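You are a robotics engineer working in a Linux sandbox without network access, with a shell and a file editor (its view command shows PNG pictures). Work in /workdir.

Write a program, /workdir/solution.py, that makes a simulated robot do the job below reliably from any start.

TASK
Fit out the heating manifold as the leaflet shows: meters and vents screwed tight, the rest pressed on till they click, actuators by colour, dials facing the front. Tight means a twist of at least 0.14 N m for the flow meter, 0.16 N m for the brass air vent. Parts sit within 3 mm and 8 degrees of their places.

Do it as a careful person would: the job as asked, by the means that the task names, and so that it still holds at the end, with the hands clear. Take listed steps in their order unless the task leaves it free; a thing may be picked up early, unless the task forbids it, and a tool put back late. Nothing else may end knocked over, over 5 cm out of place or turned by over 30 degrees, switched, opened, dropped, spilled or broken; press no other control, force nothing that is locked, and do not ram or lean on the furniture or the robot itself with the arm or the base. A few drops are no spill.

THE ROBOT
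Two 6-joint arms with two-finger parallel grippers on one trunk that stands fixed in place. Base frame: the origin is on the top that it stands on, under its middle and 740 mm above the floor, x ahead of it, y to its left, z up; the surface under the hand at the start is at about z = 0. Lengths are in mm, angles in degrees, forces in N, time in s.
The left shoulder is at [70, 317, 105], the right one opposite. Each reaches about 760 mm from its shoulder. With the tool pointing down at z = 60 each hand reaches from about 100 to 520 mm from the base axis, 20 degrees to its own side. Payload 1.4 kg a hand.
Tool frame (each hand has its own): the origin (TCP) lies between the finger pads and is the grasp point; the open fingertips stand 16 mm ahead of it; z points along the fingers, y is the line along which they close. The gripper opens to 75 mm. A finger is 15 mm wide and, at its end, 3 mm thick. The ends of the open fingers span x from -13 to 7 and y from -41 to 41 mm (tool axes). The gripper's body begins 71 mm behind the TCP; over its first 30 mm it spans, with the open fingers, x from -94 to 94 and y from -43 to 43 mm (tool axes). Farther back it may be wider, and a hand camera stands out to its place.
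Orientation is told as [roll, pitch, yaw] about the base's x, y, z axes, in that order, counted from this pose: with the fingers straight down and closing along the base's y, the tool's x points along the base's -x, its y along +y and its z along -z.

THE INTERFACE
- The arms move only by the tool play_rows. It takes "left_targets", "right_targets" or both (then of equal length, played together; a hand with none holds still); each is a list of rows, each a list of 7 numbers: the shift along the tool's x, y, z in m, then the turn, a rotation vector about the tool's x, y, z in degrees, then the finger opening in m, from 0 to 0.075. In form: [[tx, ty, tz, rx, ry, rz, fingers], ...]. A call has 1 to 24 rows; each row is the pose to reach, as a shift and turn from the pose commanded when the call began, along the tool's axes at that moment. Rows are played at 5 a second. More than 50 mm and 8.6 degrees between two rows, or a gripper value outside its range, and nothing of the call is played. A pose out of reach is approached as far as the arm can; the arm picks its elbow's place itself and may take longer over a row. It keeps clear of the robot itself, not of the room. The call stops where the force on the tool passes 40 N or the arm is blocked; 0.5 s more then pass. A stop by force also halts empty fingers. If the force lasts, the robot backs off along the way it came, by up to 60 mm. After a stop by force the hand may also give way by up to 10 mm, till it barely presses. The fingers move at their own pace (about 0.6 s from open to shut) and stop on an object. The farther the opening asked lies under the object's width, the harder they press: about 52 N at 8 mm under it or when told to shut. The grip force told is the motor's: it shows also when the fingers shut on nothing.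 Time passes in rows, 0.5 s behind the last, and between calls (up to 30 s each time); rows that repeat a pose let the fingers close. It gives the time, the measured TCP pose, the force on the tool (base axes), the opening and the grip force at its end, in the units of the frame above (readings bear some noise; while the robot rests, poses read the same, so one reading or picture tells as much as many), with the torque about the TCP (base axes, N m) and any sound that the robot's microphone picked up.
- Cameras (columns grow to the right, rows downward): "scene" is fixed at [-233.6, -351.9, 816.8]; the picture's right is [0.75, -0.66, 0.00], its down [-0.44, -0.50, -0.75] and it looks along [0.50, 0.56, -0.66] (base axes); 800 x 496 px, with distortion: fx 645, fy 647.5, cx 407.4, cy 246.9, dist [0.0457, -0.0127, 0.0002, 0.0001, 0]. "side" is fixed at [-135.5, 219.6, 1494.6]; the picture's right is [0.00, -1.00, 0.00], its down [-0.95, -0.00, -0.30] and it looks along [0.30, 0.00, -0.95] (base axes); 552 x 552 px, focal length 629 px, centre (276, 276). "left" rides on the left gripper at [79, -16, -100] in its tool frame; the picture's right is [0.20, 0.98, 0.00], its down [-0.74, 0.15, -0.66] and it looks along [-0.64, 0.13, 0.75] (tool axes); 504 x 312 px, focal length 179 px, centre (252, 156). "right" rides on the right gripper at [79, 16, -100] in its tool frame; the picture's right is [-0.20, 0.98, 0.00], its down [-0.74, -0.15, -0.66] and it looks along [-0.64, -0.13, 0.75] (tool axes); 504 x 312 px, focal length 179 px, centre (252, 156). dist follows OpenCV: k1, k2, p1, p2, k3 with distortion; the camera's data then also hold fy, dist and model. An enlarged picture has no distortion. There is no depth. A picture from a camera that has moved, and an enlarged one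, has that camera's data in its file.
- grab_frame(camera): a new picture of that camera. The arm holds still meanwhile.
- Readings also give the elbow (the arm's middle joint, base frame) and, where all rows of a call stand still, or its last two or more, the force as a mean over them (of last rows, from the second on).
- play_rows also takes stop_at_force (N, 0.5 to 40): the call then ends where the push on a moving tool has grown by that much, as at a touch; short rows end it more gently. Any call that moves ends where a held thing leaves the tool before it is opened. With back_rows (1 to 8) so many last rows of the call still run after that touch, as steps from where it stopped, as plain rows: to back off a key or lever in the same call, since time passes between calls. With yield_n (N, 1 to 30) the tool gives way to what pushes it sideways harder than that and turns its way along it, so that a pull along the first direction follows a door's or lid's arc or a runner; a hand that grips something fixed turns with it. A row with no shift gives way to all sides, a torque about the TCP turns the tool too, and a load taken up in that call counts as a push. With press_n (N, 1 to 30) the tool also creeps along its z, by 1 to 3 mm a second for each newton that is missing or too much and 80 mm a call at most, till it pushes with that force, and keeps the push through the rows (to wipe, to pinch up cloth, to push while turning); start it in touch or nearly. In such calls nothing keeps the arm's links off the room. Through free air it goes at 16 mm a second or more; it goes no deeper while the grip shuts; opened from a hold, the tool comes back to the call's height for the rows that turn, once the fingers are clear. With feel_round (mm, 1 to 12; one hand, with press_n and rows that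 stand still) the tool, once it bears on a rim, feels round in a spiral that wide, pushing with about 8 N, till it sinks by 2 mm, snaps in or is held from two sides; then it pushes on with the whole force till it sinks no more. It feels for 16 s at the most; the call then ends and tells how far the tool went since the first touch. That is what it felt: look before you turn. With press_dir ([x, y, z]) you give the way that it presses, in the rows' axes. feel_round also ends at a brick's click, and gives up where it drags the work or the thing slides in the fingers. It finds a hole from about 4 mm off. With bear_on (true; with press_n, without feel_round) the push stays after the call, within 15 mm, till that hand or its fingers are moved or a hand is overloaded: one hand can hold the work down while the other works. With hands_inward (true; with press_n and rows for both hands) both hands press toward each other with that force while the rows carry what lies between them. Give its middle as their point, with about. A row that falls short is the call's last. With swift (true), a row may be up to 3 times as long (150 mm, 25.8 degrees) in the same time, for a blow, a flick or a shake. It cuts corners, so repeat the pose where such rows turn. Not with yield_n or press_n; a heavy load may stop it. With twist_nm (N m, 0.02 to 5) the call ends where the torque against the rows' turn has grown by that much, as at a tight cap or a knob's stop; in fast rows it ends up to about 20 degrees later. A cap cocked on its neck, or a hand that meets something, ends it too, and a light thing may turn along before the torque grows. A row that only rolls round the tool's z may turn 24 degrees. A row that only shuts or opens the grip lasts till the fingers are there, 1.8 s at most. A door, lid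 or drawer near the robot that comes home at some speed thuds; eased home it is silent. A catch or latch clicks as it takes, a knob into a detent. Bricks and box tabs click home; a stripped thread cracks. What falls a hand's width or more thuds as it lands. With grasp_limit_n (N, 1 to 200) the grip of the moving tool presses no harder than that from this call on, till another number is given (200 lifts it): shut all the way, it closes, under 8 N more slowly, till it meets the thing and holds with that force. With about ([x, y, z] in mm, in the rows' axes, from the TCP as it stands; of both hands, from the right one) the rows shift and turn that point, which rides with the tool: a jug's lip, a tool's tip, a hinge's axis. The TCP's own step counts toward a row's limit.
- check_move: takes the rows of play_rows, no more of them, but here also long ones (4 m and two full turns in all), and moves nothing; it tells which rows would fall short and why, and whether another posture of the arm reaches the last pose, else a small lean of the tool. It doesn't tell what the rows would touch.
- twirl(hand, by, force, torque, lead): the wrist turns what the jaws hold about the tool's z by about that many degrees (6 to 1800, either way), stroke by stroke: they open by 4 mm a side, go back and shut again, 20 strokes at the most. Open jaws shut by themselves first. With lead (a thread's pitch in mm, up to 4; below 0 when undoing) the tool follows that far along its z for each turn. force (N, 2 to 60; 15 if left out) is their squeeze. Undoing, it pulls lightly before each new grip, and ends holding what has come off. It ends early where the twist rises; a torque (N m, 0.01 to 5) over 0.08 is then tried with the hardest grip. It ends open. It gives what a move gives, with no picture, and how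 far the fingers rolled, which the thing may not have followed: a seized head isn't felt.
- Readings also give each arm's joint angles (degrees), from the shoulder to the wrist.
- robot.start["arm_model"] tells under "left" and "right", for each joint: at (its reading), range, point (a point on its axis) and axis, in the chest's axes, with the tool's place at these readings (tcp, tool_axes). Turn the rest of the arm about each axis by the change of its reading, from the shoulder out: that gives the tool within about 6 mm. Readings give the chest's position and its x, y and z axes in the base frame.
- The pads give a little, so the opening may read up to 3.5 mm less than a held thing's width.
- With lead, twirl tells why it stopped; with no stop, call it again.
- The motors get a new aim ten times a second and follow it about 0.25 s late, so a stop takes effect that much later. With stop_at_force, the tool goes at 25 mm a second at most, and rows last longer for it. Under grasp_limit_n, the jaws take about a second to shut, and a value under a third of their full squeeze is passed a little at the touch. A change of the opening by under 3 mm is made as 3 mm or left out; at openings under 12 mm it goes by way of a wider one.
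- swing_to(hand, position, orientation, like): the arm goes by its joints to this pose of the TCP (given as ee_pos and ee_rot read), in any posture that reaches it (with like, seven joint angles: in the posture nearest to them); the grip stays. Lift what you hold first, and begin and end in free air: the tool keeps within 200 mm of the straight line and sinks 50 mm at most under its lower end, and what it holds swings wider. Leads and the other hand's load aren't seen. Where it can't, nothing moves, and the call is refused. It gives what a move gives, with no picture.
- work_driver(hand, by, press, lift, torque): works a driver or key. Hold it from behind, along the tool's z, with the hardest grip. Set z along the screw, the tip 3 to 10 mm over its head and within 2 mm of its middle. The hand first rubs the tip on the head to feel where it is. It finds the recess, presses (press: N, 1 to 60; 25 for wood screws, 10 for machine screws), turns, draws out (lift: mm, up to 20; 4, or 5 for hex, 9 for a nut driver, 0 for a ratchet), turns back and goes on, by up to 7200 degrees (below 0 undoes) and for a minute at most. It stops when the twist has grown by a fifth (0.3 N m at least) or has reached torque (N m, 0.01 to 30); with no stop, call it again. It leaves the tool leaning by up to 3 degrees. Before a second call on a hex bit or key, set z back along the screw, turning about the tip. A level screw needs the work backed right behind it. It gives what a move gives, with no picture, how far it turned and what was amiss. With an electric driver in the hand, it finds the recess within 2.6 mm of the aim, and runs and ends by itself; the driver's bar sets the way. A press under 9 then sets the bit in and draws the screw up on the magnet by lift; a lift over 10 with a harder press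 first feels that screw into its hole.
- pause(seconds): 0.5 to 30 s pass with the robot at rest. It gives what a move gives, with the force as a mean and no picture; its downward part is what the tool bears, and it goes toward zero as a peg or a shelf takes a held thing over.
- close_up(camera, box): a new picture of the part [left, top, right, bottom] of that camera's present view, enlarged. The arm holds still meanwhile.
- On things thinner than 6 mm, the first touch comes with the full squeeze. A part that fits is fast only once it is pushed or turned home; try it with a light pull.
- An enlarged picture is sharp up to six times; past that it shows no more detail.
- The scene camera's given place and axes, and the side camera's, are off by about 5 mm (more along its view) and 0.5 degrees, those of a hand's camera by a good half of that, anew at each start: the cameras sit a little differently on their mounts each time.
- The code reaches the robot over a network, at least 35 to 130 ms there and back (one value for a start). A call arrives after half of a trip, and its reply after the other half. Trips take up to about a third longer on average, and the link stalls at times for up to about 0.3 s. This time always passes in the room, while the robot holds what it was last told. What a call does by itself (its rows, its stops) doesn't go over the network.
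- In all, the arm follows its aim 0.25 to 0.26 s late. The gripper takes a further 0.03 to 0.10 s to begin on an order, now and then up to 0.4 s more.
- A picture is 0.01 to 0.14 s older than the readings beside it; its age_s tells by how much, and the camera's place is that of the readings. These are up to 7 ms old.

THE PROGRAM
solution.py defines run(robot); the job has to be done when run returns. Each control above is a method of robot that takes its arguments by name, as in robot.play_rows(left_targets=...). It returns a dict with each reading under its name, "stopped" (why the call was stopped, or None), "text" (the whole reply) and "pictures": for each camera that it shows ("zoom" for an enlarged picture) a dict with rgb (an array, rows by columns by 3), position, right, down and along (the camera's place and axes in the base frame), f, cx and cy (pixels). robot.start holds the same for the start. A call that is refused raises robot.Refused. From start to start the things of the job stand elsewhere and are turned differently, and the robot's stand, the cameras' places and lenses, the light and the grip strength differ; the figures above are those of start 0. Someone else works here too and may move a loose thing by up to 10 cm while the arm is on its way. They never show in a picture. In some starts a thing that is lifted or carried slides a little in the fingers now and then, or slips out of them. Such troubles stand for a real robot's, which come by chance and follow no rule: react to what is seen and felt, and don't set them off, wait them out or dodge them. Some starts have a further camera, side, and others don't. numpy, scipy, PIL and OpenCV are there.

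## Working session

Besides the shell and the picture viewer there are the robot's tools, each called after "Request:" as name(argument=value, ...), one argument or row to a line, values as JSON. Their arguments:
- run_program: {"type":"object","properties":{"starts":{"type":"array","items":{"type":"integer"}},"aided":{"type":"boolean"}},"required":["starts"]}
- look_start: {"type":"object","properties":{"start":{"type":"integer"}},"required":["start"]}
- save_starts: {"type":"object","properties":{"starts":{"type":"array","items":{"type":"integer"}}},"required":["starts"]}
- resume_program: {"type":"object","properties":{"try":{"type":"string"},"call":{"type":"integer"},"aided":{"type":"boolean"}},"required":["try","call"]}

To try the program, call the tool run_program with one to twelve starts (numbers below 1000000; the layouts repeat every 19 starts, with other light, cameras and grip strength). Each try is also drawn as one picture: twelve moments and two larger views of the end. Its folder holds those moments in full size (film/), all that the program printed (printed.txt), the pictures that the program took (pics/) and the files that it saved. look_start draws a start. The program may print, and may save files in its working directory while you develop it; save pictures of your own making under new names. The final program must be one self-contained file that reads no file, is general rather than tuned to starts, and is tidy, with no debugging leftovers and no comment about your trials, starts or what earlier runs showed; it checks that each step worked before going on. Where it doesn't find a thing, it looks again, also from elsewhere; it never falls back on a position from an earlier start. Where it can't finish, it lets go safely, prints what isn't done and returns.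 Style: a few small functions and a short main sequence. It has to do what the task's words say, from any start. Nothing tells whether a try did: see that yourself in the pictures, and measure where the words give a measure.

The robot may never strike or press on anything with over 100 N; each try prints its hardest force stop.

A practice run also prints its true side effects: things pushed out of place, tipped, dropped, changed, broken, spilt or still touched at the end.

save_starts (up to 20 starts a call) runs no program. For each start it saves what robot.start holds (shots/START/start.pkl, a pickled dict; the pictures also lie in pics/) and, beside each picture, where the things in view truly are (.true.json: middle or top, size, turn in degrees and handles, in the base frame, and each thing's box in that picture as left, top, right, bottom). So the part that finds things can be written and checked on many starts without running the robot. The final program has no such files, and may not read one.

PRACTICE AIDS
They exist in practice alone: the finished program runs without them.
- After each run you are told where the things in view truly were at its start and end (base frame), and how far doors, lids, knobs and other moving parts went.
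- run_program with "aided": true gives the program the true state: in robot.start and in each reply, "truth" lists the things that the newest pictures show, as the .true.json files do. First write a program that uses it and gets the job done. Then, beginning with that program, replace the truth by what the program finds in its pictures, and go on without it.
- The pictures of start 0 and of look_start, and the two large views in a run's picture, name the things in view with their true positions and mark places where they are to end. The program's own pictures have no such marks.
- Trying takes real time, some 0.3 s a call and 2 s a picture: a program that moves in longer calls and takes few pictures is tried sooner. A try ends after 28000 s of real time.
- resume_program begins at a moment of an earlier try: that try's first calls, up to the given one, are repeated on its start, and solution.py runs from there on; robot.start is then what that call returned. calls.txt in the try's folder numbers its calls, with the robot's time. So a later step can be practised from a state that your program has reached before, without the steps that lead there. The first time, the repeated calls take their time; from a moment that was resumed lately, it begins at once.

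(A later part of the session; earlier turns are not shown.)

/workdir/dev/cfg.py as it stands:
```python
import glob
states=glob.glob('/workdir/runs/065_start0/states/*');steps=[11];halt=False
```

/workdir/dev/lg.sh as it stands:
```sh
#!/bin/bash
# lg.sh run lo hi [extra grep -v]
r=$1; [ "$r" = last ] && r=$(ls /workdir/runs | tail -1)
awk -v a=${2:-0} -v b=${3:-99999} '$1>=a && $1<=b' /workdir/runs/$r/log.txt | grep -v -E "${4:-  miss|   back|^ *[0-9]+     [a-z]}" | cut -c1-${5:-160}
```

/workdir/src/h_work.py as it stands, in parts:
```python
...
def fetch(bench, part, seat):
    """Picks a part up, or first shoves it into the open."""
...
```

```bash
cd /workdir; cat src/g_plan.py; cat src/d_arm.py
```

```text
from f_find import *
# ---------------------------------------------------------------- planning

EASY, BACK = 6, 40
THREADED = ("meter", "vent")
# How far above its seat a part meets each edge that it has to pass.
EDGES = dict(meter=[7.5], vent=[7.5], collar=[73, 37.5], actuator=[12.4], handle=[10], dial=[24.3])


class Grasp:
    """A way to hold a part: the tool's pose in the part's frame, the width there, and how much it is avoided."""

    def __init__(self, tool, width, cost=0):
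        self.tool, self.width, self.cost = tool, width, cost
        self.steep, self.by_wall = tool[2, 2] < -0.93, width < 8


def across(width, height, ahead, pitches, turn=np.eye(4), cost=0):
    """Grasps of the point at a height on a part's axis, which lies so far ahead of the TCP."""
    return [Grasp(shift(z=height) @ turn @ ry(-pitch) @ DOWN @ shift(z=-ahead), width, cost) for pitch in pitches]


STEEP, FLAT = (0, 8, -15, 15, -30, 30, 45), (60, 75, 90, 110, 130, -50, -70, -90, -110, -130)
GRASPS = dict(
    meter=across(19, 57, 0, STEEP) + across(19, 48, 8, FLAT),
    vent=across(34, 44, 0, STEEP) + across(32, 33, 3, FLAT),
    collar=across(33, 11, 9, STEEP) + across(33, 11, 4, FLAT) + across(33, 17, 11, (*STEEP, 51), cost=3)
    + [grasp for side, lean in product((-1, 1), (0, 14, 28))
       for grasp in across(5, 22, 8, (0, 12, -12), shift(1.5, 13.6 * side) @ rx(-lean * side), cost=2 + lean / 20)],
    actuator=across(42, 40, 0, STEEP) + across(42, 40, 5, FLAT) + across(42, 42, 10, STEEP, cost=3)
    + across(42, 17, 5, (110, 130, -110, -130), cost=2)
    + [grasp for side, ahead in product((90, -90), (2, 11)) for grasp in across(52, 26, ahead, (0, 7), rx(side), cost=2 + ahead / 5)],
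    handle=across(18, 10, 8, STEEP) + across(60, 15, 10, (68, *FLAT), rz(90))
    + across(16, 8, 10, STEEP, rx(90)) + across(16, 8, 10, STEEP, rx(90) @ rz(180)),
    dial=across(14, 55, 0, STEEP, rz(90)) + across(40, 51, 6, STEEP)
    + [grasp for angle in (0, -25, 25, -50, 50, 130, 155, 180, 205, 230)
       for grasp in across(40, 51, 11.5, FLAT[:5], rx(angle), cost=abs(angle) > 0)])


def spins(part):
    """The turns about its axis that leave a part the same."""
    return rz(np.arange(0, 360, 180 if part.kind in ("handle", "dial") else 15))


def lift_of(part, T):
    """How far a part has to rise straight up to get clear; 0 on the table, which it leaves along the tool."""
    return EDGES[part.kind][0] + 25 if T[2, 3] > 75 else 25 * racked(T)


def way_eases(bench, arm, part, T, openings, ways):
    """The least gap (mm) or joint reserve (degrees) at tool poses and on the ways (poses, openings) from them."""
    reach, things = reserve(arm.joints(T)), bench.obstacles(arm, part)
    ease = np.where(T[..., 2, 2] < 0.1, np.minimum(reach + 1, 12), -99)
    for way, openings in [(T, openings), *ways]:
        for opening in np.unique(openings):
            k = (ease > -3) & (openings == opening)
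            q = arm.reaching(way[k])
            room, q = reserve(q) + 6, np.nan_to_num(q)
            ease[k] = np.min([ease[k], room, clearance(things, arm.balls(q, opening), 12), arm.self_gaps(q, opening) - 5], 0)
    k = ease > -3
    blind = clearance(things, balls_at(T[k], SIGHT_LINE * (1, arm.side, 1, 1)), 1) < 0
    ease[k] = np.minimum(ease[k], np.where(blind, 3.5, 12))
    for bad in bench.bad_poses:
        ease = ease - 3 * (norm(((T - bad) * (2, 2, 2, 0.04)).reshape(*T.shape[:-2], 16), axis=-1) < 1.4)
    return np.where(ease > -3, np.minimum(ease, 8 + ease / 10) + np.minimum(reach, 30) / 30, -99)


def eases(bench, arm, part, poses, grasps, lifted=True):
    """How freely an arm takes or leaves a part, by pose, grasp and spin."""
    T = np.asarray(poses)[:, None, None] @ spins(part) @ np.array([grasp.tool for grasp in grasps])[:, None]
    widths, costs = np.array([(grasp.width, grasp.cost) for grasp in grasps]).T[..., None]
    lift = lift_of(part, poses[0])
    openings = opening_for(widths, poses[0])
    ways = [(T @ shift(z=-k * max(BACK, lift - 15)), openings) for k in (0.5, 1)]
    ways += [(shift(z=k * lift) @ T, widths) for k in (0.4, 0.7, 1) if lift and lifted]
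    return way_eases(bench, arm, part, T, openings, ways) - costs - T[..., 2, 2]


def opening_for(width, T):
    return np.minimum(width + (10 if T[2, 3] > 75 else 14), 75)


def roomy_opening(bench, arm, part, grasp, T):
    """The opening that leaves the fingers as much room round a part as they have beside them."""
    q, things = arm.reaching(T @ shift(z=np.array([0, -12, -24]))), bench.obstacles(arm, part)
    openings = np.minimum(opening_for(grasp.width, part.T) + np.array([0, 4, 8, 12]) * (not grasp.by_wall), 75)
    rooms = [min((opening - grasp.width) / 2, clearance(things, balls_at(arm.tool(q), finger_balls(opening))).min() + 1)
             for opening in openings]
    return openings[np.argmax(rooms)]


def pick_ease(bench, part, T):
    return max(eases(bench, arm, part, [T], GRASPS[part.kind]).max() for arm in bench.arms)


def free_poses(bench, part):
    """Poses at free places of the table in which a part can be left for a while."""
    points = cells(bench, 15, 8).reshape(-1, 3)
    room = clearance(bench.visible(part) + bench.walls + bench.placed(STAND), np.insert(points, 3, 0, axis=1)[:, None], 110)
    room = np.where((room > 45) & (points[:, 0] > 110), room, -1e3)
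    for bad in bench.bad_poses:
        room[norm(points - bad[:3, 3], axis=1) < 70] -= 60
    left, right = (norm(points - arm.foot[:3, 3], axis=1) for arm in bench.arms)
    poses = []
    for off in (abs(left - 400), abs(right - 400), abs(left - 290), abs(right - 290), *[np.maximum(left, right)] * 2):
        place = points[(room - 0.4 * off).argmax()]
        room = np.where(norm(points - place, axis=1) < 100, -1e3, room)
        poses += [shift(*place[:2]) @ rz(yaw) @ rest for rest in rests(part)[:1 + (part.kind in ("collar", "actuator"))]
                  for yaw in ([0] if all_round(part, rest) else range(0, 360, 30))]
    return np.array(poses)


def route(bench, part, seat, grasps, takes):
    """The first move on a part's easiest way to its seat: ease, arm, grasp and the part's next pose.

    `takes` tells how easily each arm gets each grasp now. Where no grasp serves at both ends, the part
    is left on the table and taken anew, twice at the most.
    """
    every = grasps + [grasp for grasp in GRASPS[part.kind] if grasp not in grasps]
    goals = seat @ rz(np.arange(0, 180, 15)) if part.kind == "dial" else seat[None]
    puts = np.array([eases(bench, arm, part, goals, every) for arm in bench.arms])
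    if part.kind in THREADED:
        puts = np.min([np.roll(puts, k, -1) for k in range(4)], 0)
    puts -= np.array([1.5 * (not grasp.steep) + 99 * grasp.by_wall for grasp in every])[:, None]
    onward = puts
    if np.minimum(takes, onward.max((1, 3))[:, :len(grasps)]).max() < EASY:
        spots = free_poses(bench, part)
        stays = np.array([eases(bench, arm, part, spots, every) for arm in bench.arms])
        worth = puts.max((1, 3))
        for _ in range(2):
            spot_worth = np.minimum(stays.max(3), worth[:, None]).max((0, 2)) - 2
            relays = np.minimum(stays, spot_worth[:, None, None]) + stays / 100
            worth = np.maximum(worth, relays.max((1, 3)))
        goals, onward = np.r_[goals, spots], np.concatenate([onward, relays], 1)
    onward, takes = onward[:, :, :len(grasps)], takes[:, None, :, None]
    total = np.minimum(takes, onward) + (takes + onward) / 20
    arm, goal, grasp, spin = np.unravel_index(total.argmax(), total.shape)
    return total.max(), bench.arms[arm], grasps[grasp], goals[goal] @ spins(part)[spin]


def plan_pick(bench, part, seat):
    """The ease of a part's way to its seat, and the arm, the grasp and the tool's pose for its first pick."""
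    grasps = GRASPS[part.kind]
    takes = np.array([eases(bench, arm, part, [part.T], grasps)[0] for arm in bench.arms])
    ease, arm, grasp, _ = route(bench, part, seat, grasps, takes.max(2))
    spin = takes[bench.arms.index(arm), grasps.index(grasp)].argmax()
    return ease, arm, grasp, part.T @ spins(part)[spin] @ grasp.tool


def shove_starts(bench, part, way):
    """Where shut fingers can begin to shove a part one way: just behind it or, less surely, set on its top.

    Gives arms, tool poses, their eases, how much they are avoided, and how far the fingers go before the part follows.
    """
    azimuth, lean, roll = grid(range(0, 360, 30), range(0, 73, 12), range(0, 360, 30))
    turns = rz(azimuth) @ ry(-lean) @ rz(roll - azimuth) @ DOWN @ shift(z=-16)
    middle, balls = apply(part.T, part.bulk), balls_at(part.T, part.balls)
    ahead, aside = apply(inv(shift(*middle) @ rz(heading(way))), balls[:, :3])[:, :2].T
    behind = middle + way * ((ahead - balls[:, 3])[abs(aside) < balls[:, 3] + 8].min() - 13)
    hollow, top = part.kind == "collar" and all_round(part, part.T), part.corners()[:, 2].max()
    for place, cost, slack in (((*behind[:2], 0.28 * top), 0, 9), ((*middle[:2], top - 5 * hollow), 0 if hollow else 7, 0)):
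        T = shift(*place) @ turns
        T = T[clearance([part], balls_at(T, finger_balls(0))) > 3] if slack else T
        for arm in bench.arms if len(T) else ():
            yield arm, T, way_eases(bench, arm, part, T, 0, [(T @ shift(z=-BACK), 0)]), cost, slack


def plan_shove(bench, part):
    """How shut fingers shove a hemmed-in part into the open: ease, arm, the tool's pose and its shift."""
    things, options, best = bench.visible(part) + bench.walls + bench.placed(STAND), [], (-99, None, None, None)
    for direction, length in product(range(0, 360, 20), (35, 65, 105)):
        way = apply(rz(direction), (1, 0, 0))
        path = shift(*np.outer(way * length, np.linspace(0, 1, 8)))
        gaps = clearance(things, balls_at(path @ part.T, part.balls), 8)
        if gaps.min() > min(gaps[0], 3) - 2 and gaps[-1] >= 8:
            after = pick_ease(bench, part, path[-1] @ part.T) - 1
            room = clearance(things, np.array([[(*apply(path[-1], part.centre())[:2], 70, 0)]]), 80)[0]
            options.append((after, after / 10 + gaps.mean() / 4 + room / 15 - length / 70 - 6, way, length))
    for after, bonus, way, length in sorted(options, key=lambda option: -option[0] - option[1]):
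        for arm, T, ease, cost, slack in shove_starts(bench, part, way) if after + bonus > best[0] else ():
            k, path = np.argsort(-ease + T[:, 2, 2])[:60], shift(*np.outer(way * (length + slack), (1, 0.8, 0.55, 0.3)))
            ease = np.minimum(ease[k], way_eases(bench, arm, part, path[0] @ T[k], 0, [(S @ T[k], 0) for S in path[1:]]))
            ease = ease - 2 * (1 + T[k, 2, 2])
            best = max(best, (min(ease.max(), after) + bonus - cost, arm, T[k[ease.argmax()]], path[0]), key=lambda b: b[0])
    return best
from c_sight import *
# ---------------------------------------------------------------- the arms

DOWN = pose(np.diag([-1.0, 1, -1]))
LOWEST, HIGHEST = np.array([[-148, -88, 2, -88, 2, -118], [173, 118, 175, 88, 178, 118]])
STIFFNESS = np.array([80, 80, 80, 10, 10, 10]) * 1000.0
ERROR_SPREAD = np.array([15, 15, 15, 2, 2, 0.01] + [3] * 6 + [2, 2, 2, 0.3, 0.3, 0.3])
PARKED = np.array([0, -30, 85, 80, 90, 0.0])
WRIST = np.array([(0, 0, 0, 48), (55, 0, -74, 38)], float)
FOREARM = np.array([(x, 0, 55, 42) for x in (0, 50, 100, 150, 200)], float)
POSTS = [Thing([Solid("dark", points)], np.eye(4)) for points in (
    lathe([(57, 0), (57, 57)], sides=12), np.r_[lathe([(47, 0)], sides=12), lathe([(47, 700)], shift(-235), 12)],
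    *(lathe([(50, 0), (50, 140)], shift(60, y), 12) for y in (-300, 300)))]
STAND = POSTS + [block((-48, 48), (-116, 116), (0, 55), shift(60, y)) for y in (-300, 300)]


class Setback(Exception):
    """A step did not work out and has to be tried anew."""


def links(side, q):
    """The frames of an arm's links and its tool, seen from its foot; side is 1 right and -1 left."""
    q = np.moveaxis(q, -1, 0)
    frames = [shift(z=105) @ rz(side * q[0])]
    for joint in (shift(20) @ ry(q[1]), shift(z=264) @ ry(q[2] - 90), shift(245, 0, 60) @ ry(q[3] - 90),
                  shift(z=-74) @ rx(side * (90 - q[4])), rz(-side * q[5]), shift(-44, 0, -166.3) @ DOWN):
        frames.append(frames[-1] @ joint)
    return frames


def solve_joints(side, T):
    """The joint angles that put the tool at T, seen from the arm's foot; NaN where it is too far."""
    x, y, z = np.moveaxis(apply(T, (-44, 0, -166.3)), -1, 0)
    azimuth = np.arctan2(y, x)
    M = rz(-np.degrees(azimuth)) @ T @ DOWN
    pitch, roll, yaw = (np.arctan2(M[..., 0, 2], M[..., 2, 2]), np.arcsin(np.clip(M[..., 1, 2], -1, 1)),
                        np.arctan2(M[..., 1, 0], M[..., 1, 1]))
    out, up = np.hypot(x, y) - 20 + 74 * np.sin(pitch), z - 105 + 74 * np.cos(pitch)
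    bend = (out ** 2 + up ** 2 - 264 ** 2 - 252.24 ** 2) / (2 * 264 * 252.24)
    bend = np.arccos(np.where(abs(bend) < 1, bend, np.nan))
    shoulder = np.arctan2(out, up) - np.arctan2(252.24 * np.sin(bend), 264 + 252.24 * np.cos(bend))
    elbow = bend + np.radians(13.76)
    wrist = (pitch - shoulder - elbow) % (2 * np.pi) - np.pi
    return np.degrees(np.stack([side * azimuth, shoulder, elbow, wrist, np.pi / 2 + side * roll, -side * yaw], -1))


def outreach(q):
    """How far the wrist is ahead of the arm's upright axis, where the arm can't be steered by poses."""
    shoulder, elbow, wrist = np.moveaxis(np.radians(np.cumsum(q[..., 1:4], -1)), -1, 0)
    return 20 + 264 * np.sin(shoulder) + 245 * np.sin(elbow) - 60 * np.cos(elbow) + 74 * np.sin(wrist)


def reserve(q):
    """How far a posture keeps from the joints' limits, the stretched elbow and the aligned wrist."""
    room = np.minimum(q - LOWEST - (0, 0, 22, 0, 8, 0), HIGHEST - q - (0, 0, 0, 0, 8, 0)).min(-1)
    return np.nan_to_num(np.minimum(room, outreach(q) / 4 - 10), nan=-99)


def between(A, B, mm=30, degrees=7):
    """Evenly spaced poses after A up to B."""
    twist = to_twist(inv(A) @ B)
    count = int(np.ceil(max(norm(twist[:3]) / mm, norm(twist[3:]) / degrees, 1)))
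    return np.array([A @ from_twist(twist * k / count) for k in range(1, count + 1)])


class Arm:
    """One arm, whose poses are true ones.

    `error` holds how its foot, joints and camera differ from the readings, `local` what a close look
    has added to that, and `lead` how far its joints have to be aimed past their goal.
    """

    def __init__(self, robot, name, sounds):
        self.robot, self.name, self.sounds, self.side = robot, name, sounds, 1 if name == "right" else -1
        self.foot = shift(60, -300 * self.side)
        self.error, self.local, self.lead = np.zeros(18), np.eye(4), np.zeros(6)
        self.held = self.hold = self.grasp = self.taken_at = self.way_out = None
        self.opening = 75.0
        self.take(robot.start)
        self.aim = self.q.copy()
        self.lens = robot.start["pictures"][name]
        self.mount = inv(self.as_read(self.q)) @ camera_pose(self.lens)

    def take(self, reply):
        turn = Rotation.from_euler("xyz", reply[self.name + "_ee_rot"], degrees=True).as_matrix()
        fine = solve_joints(self.side, inv(self.foot) @ pose(turn, reply[self.name + "_ee_pos"]) @ DOWN)
        rough = np.delete(reply[self.name + "_joint angles"], 2)
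        self.q = fine if abs(fine - rough).max() < 2 else rough
        self.reply, self.width = reply, reply[self.name + "_width"]
        if self.held:
            self.held.T = self.tool() @ self.hold

    def call(self, control, **arguments):
        try:
            reply = getattr(self.robot, control)(**arguments)
        except self.robot.Refused as refusal:
            raise Setback(refusal)
        self.sounds += re.findall("snap|pop", "".join(re.findall("heard.*", reply["text"])))
        return reply

    def clicked(self):
        """Whether the part in work has been heard to snap on, and not to pop off since."""
        return self.sounds[-1:] == ["snap"]

    def as_read(self, q):
        return self.foot @ links(self.side, q)[-1]

    def base(self):
        return self.local @ self.foot @ from_twist(self.error[:6])

    def tool(self, q=None):
        return self.base() @ links(self.side, (self.q if q is None else q) + self.error[6:12])[-1]

    def camera(self, q=None):
        return self.tool(q) @ self.mount @ from_twist(self.error[12:])

    def joints(self, T):
        """The joint readings at a true tool pose."""
        return solve_joints(self.side, inv(self.base()) @ T) - self.error[6:12]

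    def reaching(self, T, pivot=(0, 0, 0)):
        """Like joints, but the tool leans outward a little about a point of it where the wrist would pass its limit."""
        q, lean = self.joints(T), 0
        axes = pose(at=apply(T, pivot)) @ rz(self.side * np.nan_to_num(q[..., 0]))
        upright = inv(axes) @ T
        for _ in range(3):
            lean = np.clip(lean + 0.8 * (np.nan_to_num(q[..., 3]) - HIGHEST[3] + 4), 0, 10)
            q = self.joints(axes @ ry(-lean) @ upright)
        return q

    def hand(self, opening):
        housing = balls_at(self.mount, CAMERA_HOUSING)
        return np.r_[finger_balls(opening), HAND, housing, np.linspace((0, 0, -113, 13), housing.mean(0), 6)[:-1]]

    def balls(self, q, opening, load=np.zeros((0, 4))):
        """Balls that fill the forearm, the wrist, the hand and its load in some postures."""
        frames = [self.base() @ F for F in links(self.side, q + self.error[6:12])]
        return np.concatenate([balls_at(frames[2], FOREARM), balls_at(frames[3], WRIST),
                               balls_at(frames[6], np.r_[self.hand(opening), load])], -2)

    def self_gaps(self, q, opening):
        """How far the hand keeps from the stand and the upper arm, by the readings, in some postures."""
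        frames = [self.foot @ F for F in links(self.side, q)]
        hand = self.hand(opening)
        x, y, z = np.moveaxis(apply(inv(frames[1]) @ frames[6], hand[:, :3]), -1, 0)
        from_arm = np.sqrt(x ** 2 + y ** 2 + (z - np.clip(z, 0, 264)) ** 2) - hand[:, 3] - 43
        return np.minimum(from_arm.min(1), clearance(STAND, balls_at(frames[6], hand), 25))

    def hull(self, q):
        """The room that the arm takes in a posture."""
        balls = np.r_[self.balls(q, 75), [(*apply(self.foot, (0, 0, 105)), 50)]]
        corners = balls[:, None, :3] + balls[:, None, 3:] * box((-1, 1), (-1, 1), (-1, 1))
        return Thing([Solid("dark", corners.reshape(-1, 3))], np.eye(4))

    def gripper(self):
        return Thing(gripper_solids(self.width), self.tool())

    def spaced(self, postures, mm=40, degrees=7.5):
        """These postures, the first one left out, with others between them where they lie far apart."""
        steps = []
        for a, b in zip(postures, postures[1:]):
            poses = self.as_read(np.linspace(a, b, 9))
            moves = np.array([to_twist(T) for T in inv(poses[:-1]) @ poses[1:]])
            count = 8 * max(norm(moves[:, :3], axis=1).max() / mm, norm(moves[:, 3:], axis=1).max() / degrees)
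            steps += list(np.linspace(a, b, int(count) + 2)[1:])
        return np.array(steps)

    def play(self, postures, opening=None, **options):
        """Goes through postures with the joints moving evenly; tells whether a stop that was asked for came."""
        if not np.isfinite(postures).all():
            raise Setback("a pose is out of reach")
        self.opening = self.opening if opening is None else opening
        steps = self.spaced([self.aim, *np.clip(postures, LOWEST + 0.5, HIGHEST - 0.5)])
        for batch in np.split(steps, range(24, len(steps), 24)):
            twists = [to_twist(T) for T in inv(self.as_read(self.aim)) @ self.as_read(batch)]
            rows = [[*twist[:3] / 1000, *twist[3:], self.opening / 1000] for twist in twists]
            self.take(self.call("play_rows", **{self.name + "_targets": rows}, **options))
            self.aim, reply = batch[-1], self.reply
            if reply["stopped"] or "out of reach" in reply["text"]:
                self.rest()
                if "torque grew" in str(reply["stopped"]):
                    return True
                raise Setback(reply["stopped"] or "a pose is out of reach")
        return False

    def rest(self):
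        """Makes the commanded pose the one that the arm stands at, if need be after backing off."""
        for _ in range(4):
            try:
                self.take(self.call("swing_to", hand=self.name, position=self.reply[self.name + "_ee_pos"],
                                    orientation=self.reply[self.name + "_ee_rot"]))
                break
            except Setback:
                self.take(self.call("play_rows", **{self.name + "_targets": [[0, 0, -0.012, 0, 0, 0, self.opening / 1000]]}))
        self.aim, self.lead = self.q.copy(), np.zeros(6)

    def point(self):
        """The point in the tool's frame that matters most: the held part's foot, or the fingers' ends."""
        return self.hold[:3, 3] if self.held else np.array([0, 0, 10.0])

    def follow(self, poses, **options):
        return self.play(self.reaching(poses, self.point()) + self.lead, **options)

    def line(self, T, mm=15, **options):
        """Moves the tool straight to T."""
        return self.follow(between(self.tool(self.aim - self.lead), T, mm), **options)

    def settle(self, T, start, within):
        """Learns the lead with which the tool arrives at T when it comes from start."""
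        for gain, slack, most in ((1, 1, 20), (0.7, 1, 11), (0.6, 1.3, 9), (0.5, 1.8, 9), (0.4, 2.5, 9)):
            self.follow(np.r_[between(self.tool(self.aim - self.lead), start, 6), [start]])
            self.line(T, 3)
            miss = apply(T, self.point()) - apply(self.tool(), self.point())
            log("   miss", miss)  # DBG
            if norm(miss * (1, 1, 0.4)) < within * slack:
                return
            if norm(miss) > 20 or miss @ unit((T - start)[:3, 3]) > most:
                raise Setback("the hand is held up")
            self.lead = self.lead + gain * (self.reaching(T, self.point()) - self.q)

    def strain(self, force):
        """The lead with which the tool pushes straight down with a force."""
        heights = apply(self.tool(self.q + np.r_[np.eye(6), -np.eye(6)] / 2), self.point())[:, 2]
        return np.degrees(np.degrees(heights[6:] - heights[:6]) * force / STIFFNESS)

    def grip(self, opening, force=200):
        self.play([self.aim], opening, grasp_limit_n=force)

    def withdraw(self):
        """Takes the hand out of a tight place the way that it came."""
        way_out, self.way_out = self.way_out, None
        if way_out is not None:
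            self.line(way_out, 6)

    def view(self, picture):
        view = View(picture, self.camera())
        view.gripper = [self.gripper()]
        return view

    def look(self):
        return self.view(self.call("grab_frame", camera=self.name)["pictures"][self.name])

    def zoom(self, points, margin=10):
        """An enlarged view of those of the points that are in sight."""
        whole = self.view(self.lens)
        pixels = whole.project(points)
        pixels = pixels[whole.shows(pixels)]
        if not len(pixels):
            return self.look()
        low, high = pixels.min(0) - margin, pixels.max(0) + margin
        size = whole.size * np.clip(((high - low) / whole.size).max(), 1 / 6, 1)
        corner = np.clip((low + high - size) / 2, 0, whole.size - size)
        box = [int(v) for v in (*corner, *(corner + size))]
        return self.view(self.call("close_up", camera=self.name, box=box)["pictures"]["zoom"])
```

```bash
cd /workdir; cat dev/x3.py; ls runs | tail -30; ls runs/065_start1/states | head -50 | tr '\n' ' '; dev/lg.sh 065_start1 105 135 | cut -c1-160
```

```text
"""whole job, or part of it; dev/cfg.py tells what"""
import sys,pickle,time,glob,os,traceback
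sys.path[:0]=['/workdir/src','/workdir/dev']
from h_work import *
import h_work,dbg
from dbg import Spy
def run(robot):
    cfg={};exec(open('/workdir/dev/cfg.py').read(),cfg)
    t0=time.process_time();todo=cfg.get('steps',range(18))
    if robot.start['time']>0:
        f=min(cfg['states'],key=lambda f:abs(pickle.load(open(f,'rb')).time-robot.start['time']))
        import fix;b=fix.update(pickle.load(open(f,"rb")));b.robot=Spy(robot,int(os.path.basename(f)[:4]))
        for a in b.arms: a.robot=b.robot
        todo=[k for k in todo if k>=b.step]
    else:
        b=Bench(Spy(robot));b.step=0;survey(b);keep('survey',b,True);todo=cfg.get('only',todo)
    S=seats(b);out=[]
    if 'exp' in cfg:
        cfg.update({k:v for k,v in globals().items() if k not in cfg});cfg['exp'](b,S);keep('end',b);return
    if cfg.get('drop'):
        STATE['rng']=np.random.default_rng(int(abs(sum(robot.start['left_ee_pos']))*100)+cfg.get('seed',0));travel=Bench.travel
        def carry(self,arm,goal):
            STATE['carrying']=arm.held and arm.grasp.width
            try: travel(self,arm,goal)
            finally: STATE['carrying']=None
        Bench.travel=carry
    for k in todo:
        b.step=k;c=STATE['calls'];STATE['armed']=cfg.get('drop')
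        ok=install(b,*S[k]);out.append(f"{k}{'' if ok else ' FAILED'}")
        if not ok and cfg.get('halt',True): break
    b.step+=1;keep('end',b)
    clear_hands(b)
    L=open('log.txt').read().split('\n')
    print('steps',len(out),[o for o in out if 'F' in o],'calls',STATE['calls'],'MB',__import__('resource').getrusage(0).ru_maxrss//1024,'cpu',round(time.process_time()-t0),[l.replace('!! SETBACK ','').replace(' actuator','').strip()[:34] for l in L if 'SETBACK' in l and 'injected' not in l][:9])
058_start113
058_start96
059_start96
060_start105
061_start110
062_start11
062_start13
062_start17
062_start2
062_start5
062_start8
063_start11
063_start13
063_start17
063_start2
063_start5
063_start8
064_start200
064_start201
064_start202
064_start203
064_start204
064_start205
065_start0
065_start1
065_start3
065_start4
065_start6
065_start7
066_start0
0114_green_actuator.pkl 0114_survey.pkl 0131_green_actuator.pkl 0144_green_actuator.pkl 0174_green_actuator.pkl 0185_green_actuator.pkl 0205_green_actuator.pkl 0224_yellow_actuator.pkl 0238_yellow_actuator.pkl 0262_yellow_actuator.pkl 0274_yellow_actuator.pkl 0287_yellow_actuator.pkl 0298_yellow_actuator.pkl 0322_yellow_actuator.pkl 0340_purple_actuator.pkl 0356_purple_actuator.pkl 0370_purple_actuator.pkl 0404_purple_actuator.pkl 0418_purple_actuator.pkl 0429_purple_actuator.pkl 0442_purple_actuator.pkl 0468_purple_actuator.pkl 0490_orange_actuator.pkl 0506_orange_actuator.pkl 0528_orange_actuator.pkl 0542_orange_actuator.pkl 0556_orange_actuator.pkl 0571_orange_actuator.pkl 0575_orange_actuator.pkl 0588_orange_actuator.pkl 0600_orange_actuator.pkl 0613_orange_actuator.pkl 0626_orange_actuator.pkl 0645_orange_actuator.pkl 0656_orange_actuator.pkl 0667_orange_actuator.pkl 0693_orange_actuator.pkl 0712_dial.pkl 0724_dial.pkl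 0758_dial.pkl 0770_dial.pkl 0783_dial.pkl 0796_dial.pkl 0821_dial.pkl 0859_dial.pkl 0870_dial.pkl 0904_dial.pkl 0915_dial.pkl 0938_dial.pkl 0973_dial.pkl  114 leaflet 0.29 [ 230. -355.    0.    0.    0.    0.]
 114 rack 1.74 0.57 [  69.4 -288.5    0.3    0.     0.   -17.3]
 114   found blue handle [ 74. 629.   9.] 804.40
 114   found purple actuator [434. 566.  21.] 742.80
 114   found collar [115. 434.  11.] 606.70
 114   found yellow actuator [372. 812.  20.] 570.01
 114   found collar [283. 700.  11.] 481.00
 114   found orange actuator [437. 668.  27.] 418.01
 114   found collar [215. 495.  11.] 346.63
 114   found green actuator [310. 526.  26.] 317.62
 114   found red handle [524. 413.   9.] 296.97
 114   found collar [171. 776.  11.] 271.57
 114   found dial [ 382. -106.    8.] 281.17
 114   found dial [162. 182.   6.] 243.74
 114 == green actuator
 114  pick green actuator [310.1 525.9  26.2] -102.42 left 3
 114  drag -7.52
 118   inspect green actuator 0.52 0.49 [-1.1  0.6  0.4] [-0.2 -0.  -0.1]
 118   colours green* 553 yellow -488 purple -306 orange -521
 125   dragged [ 17.8 101.5  -6.9] for [ 18.2 103.4   0. ] z -8.86 top [-1.4, -2.2, -0.5]
 129   inspect green actuator -0.32 -0.15 [-2.2 -8.4  0.6] [-0.  -0.  -0.3]
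 131   inspect green actuator 0.39 0.80 [ -6.4 -34.1  -2.9] [-62.5  73.1  61. ]
 131   colours green* 835 yellow 341 purple 439 orange 321
 131  pick green actuator [317.7 578.7  23.7] 6.39 left 9
 135   inspect green actuator 0.39 0.74 [-1.8  0.5 -0.3] [-0.1  0.   0.1]
 135   colours green* 705 yellow 281 purple 372 orange 268
```

```bash
cd /workdir; cat > dev/cfg.py <<'E'
import glob
states=glob.glob('/workdir/runs/065_start1/states/*green*');steps=[10];halt=False
def exp(b,S):
    p=[p for p in b.parts if p.name=='green actuator'][0]
    fetch(b,p,S[10][1])
E
```

```text
(no output)
```

Request:
resume_program(
  try="065_start1",
  call=114,
)

```text
start 1: the program ran to its end; ended at 322 s after 15 calls; force stops 0; side effects: none; picture: runs/067_start1/film.png
truly, at the start (base frame, mm): flow meter middle [313.0, 130.0, 53.0], turned -107.0 degrees; flow meter middle [294.0, 67.0, 53.0], turned -107.0 degrees; flow meter middle [274.0, 4.0, 53.0], turned -107.0 degrees; flow meter middle [374.0, 111.0, 53.0], turned -107.0 degrees; red locking collar middle [296.0, 691.0, 11.0], turned -148.0 degrees; red locking collar middle [125.0, 426.0, 11.0], turned 54.0 degrees; red locking collar middle [226.0, 485.0, 11.0], turned -59.0 degrees; red locking collar middle [186.0, 767.0, 11.0], turned -169.0 degrees; brass air vent middle [355.0, 48.0, 52.0], turned -107.0 degrees; brass air vent middle [336.0, -15.0, 52.0], turned -107.0 degrees; green actuator middle [322.0, 517.0, 26.0], turned -56.0 degrees; yellow actuator middle [384.0, 804.0, 21.0], turned -3.0 degrees; purple actuator middle [445.0, 557.0, 21.0], turned 51.0 degrees; orange actuator middle [448.0, 659.0, 26.0], turned -78.0 degrees; red valve handle middle [536.0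, 404.0, 9.0], turned -78.0 degrees; blue valve handle middle [87.0, 620.0, 9.0], turned -126.0 degrees
truly, at the end (base frame, mm): flow meter middle [313.0, 130.0, 53.0], turned -107.0 degrees; flow meter middle [294.0, 67.0, 53.0], turned -107.0 degrees; flow meter middle [274.0, 4.0, 53.0], turned -107.0 degrees; flow meter middle [374.0, 111.0, 53.0], turned -107.0 degrees; red locking collar middle [296.0, 691.0, 11.0], turned -148.0 degrees; red locking collar middle [125.0, 426.0, 11.0], turned 54.0 degrees; red locking collar middle [226.0, 485.0, 11.0], turned -59.0 degrees; red locking collar middle [186.0, 767.0, 11.0], turned -169.0 degrees; brass air vent middle [355.0, 48.0, 52.0], turned -107.0 degrees; brass air vent middle [336.0, -15.0, 52.0], turned -107.0 degrees; green actuator middle [341.0, 605.0, 26.0], turned -57.0 degrees; yellow actuator middle [384.0, 804.0, 21.0], turned -3.0 degrees; purple actuator middle [445.0, 557.0, 21.0], turned 51.0 degrees; orange actuator middle [448.0, 659.0, 26.0], turned -78.0 degrees; red valve handle middle [536.0, 404.0, 9.0], turned -78.0 degrees; blue valve handle middle [87.0, 620.0, 9.0], turned -126.0 degrees
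```

```bash
cd /workdir; dev/lg.sh 067_start1 114 135 | cut -c1-200
```

```text
 114  pick green actuator [310.1 525.9  26.2] -102.42 left 3
 114  drag -7.52
 118   inspect green actuator 0.54 0.48 [-1.2  0.5  0.7] [-0.2 -0.   0.1]
 118   colours green* 542 yellow -499 purple -302 orange -526
 124   set on [-0.   0.8 -2.2] [0.6, 0.3, 5.3] time: 313.8
 125   dragged [18.3 93.8  0.5] for [ 18.2 103.4   0. ] z -1.69 top [-0.7, -3.3, 4.0]
 129   inspect green actuator 0.55 0.68 [3.7 9.4 1.3] [-0.1 -0.1 -1. ]
 129   colours green* 757 yellow -484 purple -251 orange -547
```

```bash
cd /workdir; ls runs/064_start204/states | grep -n collar | tr '\n' ' '; dev/lg.sh 064_start204 690 760 | cut -c1-160; ls runs/065_start0/states | grep dial | tr '\n' ' '; dev/lg.sh 065_start0 860 960 | cut -c1-160
```

```text
14:0459_collar.pkl 15:0471_collar.pkl 16:0484_collar.pkl 17:0497_collar.pkl 18:0528_collar.pkl 19:0533_collar.pkl 20:0546_collar.pkl 21:0559_collar.pkl 22:0573_collar.pkl 23:0602_collar.pkl 24:0607_collar.pkl 25:0620_collar.pkl 26:0633_collar.pkl 27:0644_collar.pkl 28:0657_collar.pkl 29:0668_collar.pkl 30:0696_collar.pkl 31:0701_collar.pkl 32:0718_collar.pkl 33:0768_collar.pkl 34:0779_collar.pkl 35:0792_collar.pkl 36:0806_collar.pkl 37:0838_collar.pkl  690    push 0 [-0.3  0.2 12.3] [1.5, -0.7, 0.4]
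 691    push 0 [-0.5  0.4  6. ] [2.0, 0.4, 1.0]
 692    push 0 [0.1 0.1 2. ] [0.5, 0.4, 2.5]
 693    push 0 [0.1 0.7 1.7] [1.1, 0.2, 4.7]
 694    push 4 [ 0.6 -0.8  0.9] [-0.1, 0.5, 8.9]
 695    push 7 [ 0.1 -0.5  0.4] [0.3, -1.1, 11.4]
 696   rests [0.2 0.5 1.8]
 697    push 10 [-0.  -0.9 -0. ] [-0.2, 1.1, 13.5]
 698   ! play_rows heard: snap
 698    push 17 [-0.5 -1.3 -2.2] [0.7, 0.6, 19.7]
 701 == collar
 701  pick collar [329.4  54.5  10.9] 2.36 left 40
 701  drag 8.21
 706   inspect collar 0.41 0.66 [-1.6 -0.4  0. ] [-0.  -0.  -0.2]
 712   dragged [  3.2  66.2 -15.1] for [11.3 64.   0. ] z -10.38 top [-1.9, -0.4, 0.0]
 716   inspect collar -0.31 -0.45 [  2.5 -12.6   0. ] [0.  0.  0.4]
 718   inspect collar 0.31 0.59 [  2.1 -34.1   4.8] [ 70.1  68.3 -68.7]
 718  pick collar [332.6  76.2  15.7] -102.72 right 14
 718  drag 1.29
 722   inspect collar 0.59 0.56 [-0.5 -1.5  0.1] [ 0.  -0.  -0.7]
 729   dragged [ 44.5  93.1 -12.9] for [52.5 90.9  0. ] z -12.47 top [-1.4, -0.2, -0.1]
 733   inspect collar -0.40 -0.94 [ 4.6 -3.6  0.2] [ 0.   0.  -1.1]
 735   inspect collar -0.22 0.41 [-34.1 -46.2   1.5] [-0.1 -0.  15.6]
 737   inspect collar -0.06 0.63 [-34.  -44.    4.8] [-129.5   61.3   58.9]
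 737 !! SETBACK the collar is not where it was
 737   lost at [370. 154.  16.]
0635_dial.pkl 0646_dial.pkl 0683_dial.pkl 0696_dial.pkl 0720_dial.pkl 0767_dial.pkl 0777_dial.pkl 0811_dial.pkl 0815_dial.pkl 0848_dial.pkl 0853_dial.pkl 0885_dial.pkl 0935_dial.pkl 0956_dial.pkl 0966_dial.pkl 0989_dial.pkl 0999_dial.pkl  878   found dial [ 379. -299.    8.] 276.80
 878   maybe dial [ 379. -299.    8.] 276.80
 881   inspect dial -0.13 0.78 [-1.4  0.1 -0.6] [0.  0.  0.1]
 883   inspect dial -0.02 0.78 [-0.9 -0.  -1.5] [ 0.  -0.   0.3]
 885   inspect dial 0.31 0.85 [-2.7 -0.5  6.1] [120.7  38.7 -20.7]
 885  pick dial [ 375.9 -299.    14.4] -102.69 left 6
 885  drag -9.36
 889   inspect dial 0.42 0.82 [-4.8 -1.1 -2.7] [ 0.  -0.  -1.8]
 896   dragged [51.9 82.4  3.6] for [52.5 90.9  0. ] z -1.15 top [-0.8, -1.3, -0.2]
 900   inspect dial -0.40 -0.92 [-2.1  4.3 -0. ] [ 0.  -0.  20.4]
 902   inspect dial -0.23 0.37 [-69.1 -17.3  23. ] [ 37.5  67.2 -69.8]
 904   inspect dial -0.08 0.63 [-63.6 -33.7  25.4] [-58.6  70.1  11.6]
 904 !! SETBACK the dial is not where it was
 904   lost at [ 415. -230.   12.]
 928   found dial [ 376. -299.    7.] 405.87
 928   maybe dial [ 376. -299.    7.] 405.87
 931   inspect dial -0.13 0.78 [ 2.3  2.4 -0.7] [-0.   0.  -1.8]
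 933   inspect dial -0.08 0.77 [ 1.8  1.9 -0.2] [-0.   0.  -1.1]
 935   inspect dial 0.26 0.78 [1.8 1.9 8.4] [121.3  42.2 -21.5]
 935  pick dial [ 377.7 -297.1   15.8] -102.70 left 6
 935  drag -8.10
 941   inspect dial 0.33 0.67 [-1.5  0.3 -1.2] [ 0.  -0.  -3.8]
 947   dragged [23.7 42.2 -4.1] for [32.5 56.3  0. ] z -11.82 top [1.4, -3.7, -0.5]
 948   dragged [39.3 59.2 -3. ] for [32.5 56.3  0. ] z -10.68 top [1.1, -1.9, -0.7]
 952   inspect dial -0.18 0.06 [-12.7 -18.6   2.5] [  0.    0.  -21.2]
 954   inspect dial -0.16 -0.02 [-33.  -55.3  -6.3] [-32.8 145.3 -71.2]
 956   inspect dial 0.15 0.43 [-26.4 -37.    3.1] [166.4  34.9 -53. ]
 956  pick dial [ 383.2 -283.4   17.7] 4.37 right 43
```

```bash
cd /workdir; cat > dev/cfg.py <<'E'
import glob,os
states=glob.glob('/workdir/runs/064_start204/states/*collar*') if '204' in os.getcwd() else glob.glob('/workdir/runs/065_start0/states/*dial*')
steps=[7] if '204' in os.getcwd() else [17];halt=False
def exp(b,S):
    k=7 if '204' in os.getcwd() else 17
    p=[p for p in b.parts if p.name==S[k][0] and not p.fitted][0]
    fetch(b,p,S[k][1])
E
```

```text
(no output)
```

Request:
resume_program(
  try="064_start204",
  call=701,
)

```text
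start 204: the program ran to its end; ended at 1545 s after 18 calls; force stops 0; side effects: none; picture: runs/068_start204/film.png
truly, at the start (base frame, mm): flow meter middle [324.0, -413.0, 53.0], turned -93.0 degrees; flow meter middle [321.0, -479.0, 53.0], turned -93.0 degrees; flow meter middle [317.0, -545.0, 53.0], turned -93.0 degrees; flow meter middle [388.0, -416.0, 53.0], turned -93.0 degrees; red locking collar middle [242.0, 394.0, 11.0], turned 169.0 degrees; red locking collar middle [21.0, 100.0, 11.0], turned -2.0 degrees; red locking collar middle [248.0, -124.0, 11.0], turned -103.0 degrees; brass air vent middle [385.0, -482.0, 52.0], turned -93.0 degrees; brass air vent middle [381.0, -548.0, 52.0], turned -93.0 degrees; green actuator middle [282.0, 154.0, 26.0], turned -95.0 degrees; yellow actuator middle [441.0, 294.0, 21.0], turned 116.0 degrees; purple actuator middle [581.0, 33.0, 26.0], turned -125.0 degrees; orange actuator middle [428.0, 98.0, 21.0], turned 41.0 degrees; red valve handle middle [512.0, 31.0, 9.0], turned -114.0 degrees; blue valve handle middle [220.0, 279.0, 9.0], turned -114.0 degrees; dial thermometer middle [139.0, -112.0, 7.0], turned 162.0 degrees
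truly, at the end (base frame, mm): flow meter middle [285.0, -90.0, 121.0], turned 49.0 degrees; flow meter middle [285.0, -190.0, 121.0], turned 4.0 degrees; flow meter middle [285.0, -140.0, 121.0], turned 13.0 degrees; flow meter middle [285.0, -240.0, 121.0], turned -102.0 degrees; red locking collar middle [285.0, -90.0, 95.0], turned -23.0 degrees; red locking collar middle [285.0, -140.0, 95.0], turned 32.0 degrees; red locking collar middle [285.0, -190.0, 95.0], turned 3.0 degrees; red locking collar middle [339.0, 68.0, 16.0], turned -3.0 degrees; brass air vent middle [385.0, -482.0, 52.0], turned -93.0 degrees; brass air vent middle [381.0, -548.0, 52.0], turned -93.0 degrees; green actuator middle [282.0, 154.0, 26.0], turned -95.0 degrees; yellow actuator middle [441.0, 294.0, 21.0], turned 116.0 degrees; purple actuator middle [581.0, 33.0, 26.0], turned -125.0 degrees; orange actuator middle [428.0, 98.0, 21.0], turned 41.0 degrees; red valve handle middle [512.0, 31.0, 9.0], turned -114.0 degrees; blue valve handle middle [220.0, 279.0, 9.0], turned -114.0 degrees
```

Request:
resume_program(
  try="065_start0",
  call=885,
)

```text
start 0: the program ran to its end; ended at 2132 s after 21 calls; force stops 0; side effects: none; picture: runs/069_start0/film.png
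truly, at the start (base frame, mm): flow meter middle [274.0, -5.0, 53.0], turned -79.0 degrees; flow meter middle [287.0, -70.0, 53.0], turned -79.0 degrees; flow meter middle [299.0, -134.0, 53.0], turned -79.0 degrees; flow meter middle [336.0, 7.0, 53.0], turned -79.0 degrees; red locking collar middle [272.0, 581.0, 11.0], turned 39.0 degrees; red locking collar middle [69.0, 483.0, 11.0], turned -146.0 degrees; red locking collar middle [278.0, 741.0, 11.0], turned 90.0 degrees; red locking collar middle [521.0, 413.0, 11.0], turned 2.0 degrees; brass air vent middle [349.0, -57.0, 52.0], turned -79.0 degrees; brass air vent middle [362.0, -122.0, 52.0], turned -79.0 degrees; green actuator middle [354.0, 503.0, 26.0], turned -101.0 degrees; yellow actuator middle [382.0, 718.0, 21.0], turned 117.0 degrees; purple actuator middle [436.0, 539.0, 26.0], turned -75.0 degrees; orange actuator middle [365.0, 592.0, 26.0], turned -108.0 degrees; red valve handle middle [143.0, 505.0, 9.0], turned -176.0 degrees; blue valve handle middle [621.0, 540.0, 9.0], turned 140.0 degrees
truly, at the end (base frame, mm): flow meter middle [274.0, -5.0, 53.0], turned -79.0 degrees; flow meter middle [287.0, -70.0, 53.0], turned -79.0 degrees; flow meter middle [299.0, -134.0, 53.0], turned -76.0 degrees; flow meter middle [336.0, 7.0, 53.0], turned -79.0 degrees; red locking collar middle [248.0, 612.0, 11.0], turned 41.0 degrees; red locking collar middle [69.0, 483.0, 11.0], turned -146.0 degrees; red locking collar middle [278.0, 741.0, 11.0], turned 90.0 degrees; red locking collar middle [582.0, 561.0, 11.0], turned -1.0 degrees; brass air vent middle [349.0, -57.0, 52.0], turned -79.0 degrees; brass air vent middle [362.0, -122.0, 52.0], turned -79.0 degrees; green actuator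 middle [375.0, 310.0, 156.0], turned -145.0 degrees; yellow actuator middle [638.0, 762.0, 21.0], turned 42.0 degrees; purple actuator middle [375.0, 210.0, 156.0], turned -136.0 degrees; orange actuator middle [375.0, 160.0, 156.0], turned -44.0 degrees; red valve handle middle [143.0, 505.0, 9.0], turned -176.0 degrees; blue valve handle middle [621.0, 540.0, 9.0], turned 140.0 degrees
```

```bash
cd /workdir; dev/lg.sh 068_start204 700 760 | cut -c1-200;  dev/lg.sh 069_start0 885 960 | cut -c1-200
```

```text
 701  pick collar [329.4  54.5  10.9] 2.36 left 40
 701  drag 8.21
 706   inspect collar 0.40 0.64 [-1.2 -0.3 -0.1] [-0.  -0.   0.3]
 712   set on [ 2.7 -3.2  4.8] [0.1, 2.1, 4.8] time: 1536.3
 713   dragged [  7.   55.2 -18.7] for [11.3 64.   0. ] z -14.24 top [-2.9, -2.9, 4.3]
 717   inspect collar -0.32 -0.42 [ 3.4 -4.6 -0.6] [0.  0.  0.1]
 719   inspect collar 0.27 0.59 [  2.2 -25.3   5.2] [ 70.8  68.1 -69.9]
 885  pick dial [ 375.9 -299.    14.4] -102.69 left 6
 885  drag -9.36
 889   inspect dial 0.41 0.83 [-4.4 -1.1 -2.5] [ 0.  -0.  -1.9]
 895   set on [ -0.2  -0.7 -14.3] [0.6, 0.9, 0.7] time: 2101.1
 896   dragged [ 37.4  68.9 -24.9] for [52.5 90.9  0. ] z -39.54 top [-1.8, -1.9, 3.8]
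 897   dragged [ 43.3  80.  -25.2] for [52.5 90.9  0. ] z -39.72 top [-2.0, -3.8, 4.3]
 898   dragged [ 48.1  89.1 -25.3] for [52.5 90.9  0. ] z -39.82 top [-1.7, -1.9, 4.4]
 902   inspect dial -0.40 -0.95 [3.3 4.4 0.3] [-0.   0.  10.2]
 904   inspect dial -0.25 0.05 [-65.2 -22.6  26.4] [ 47.7  63.5 -82.4]
 906   inspect dial 0.09 0.67 [-59.1 -39.4  20.2] [-78.8  72.3   7.9]
```

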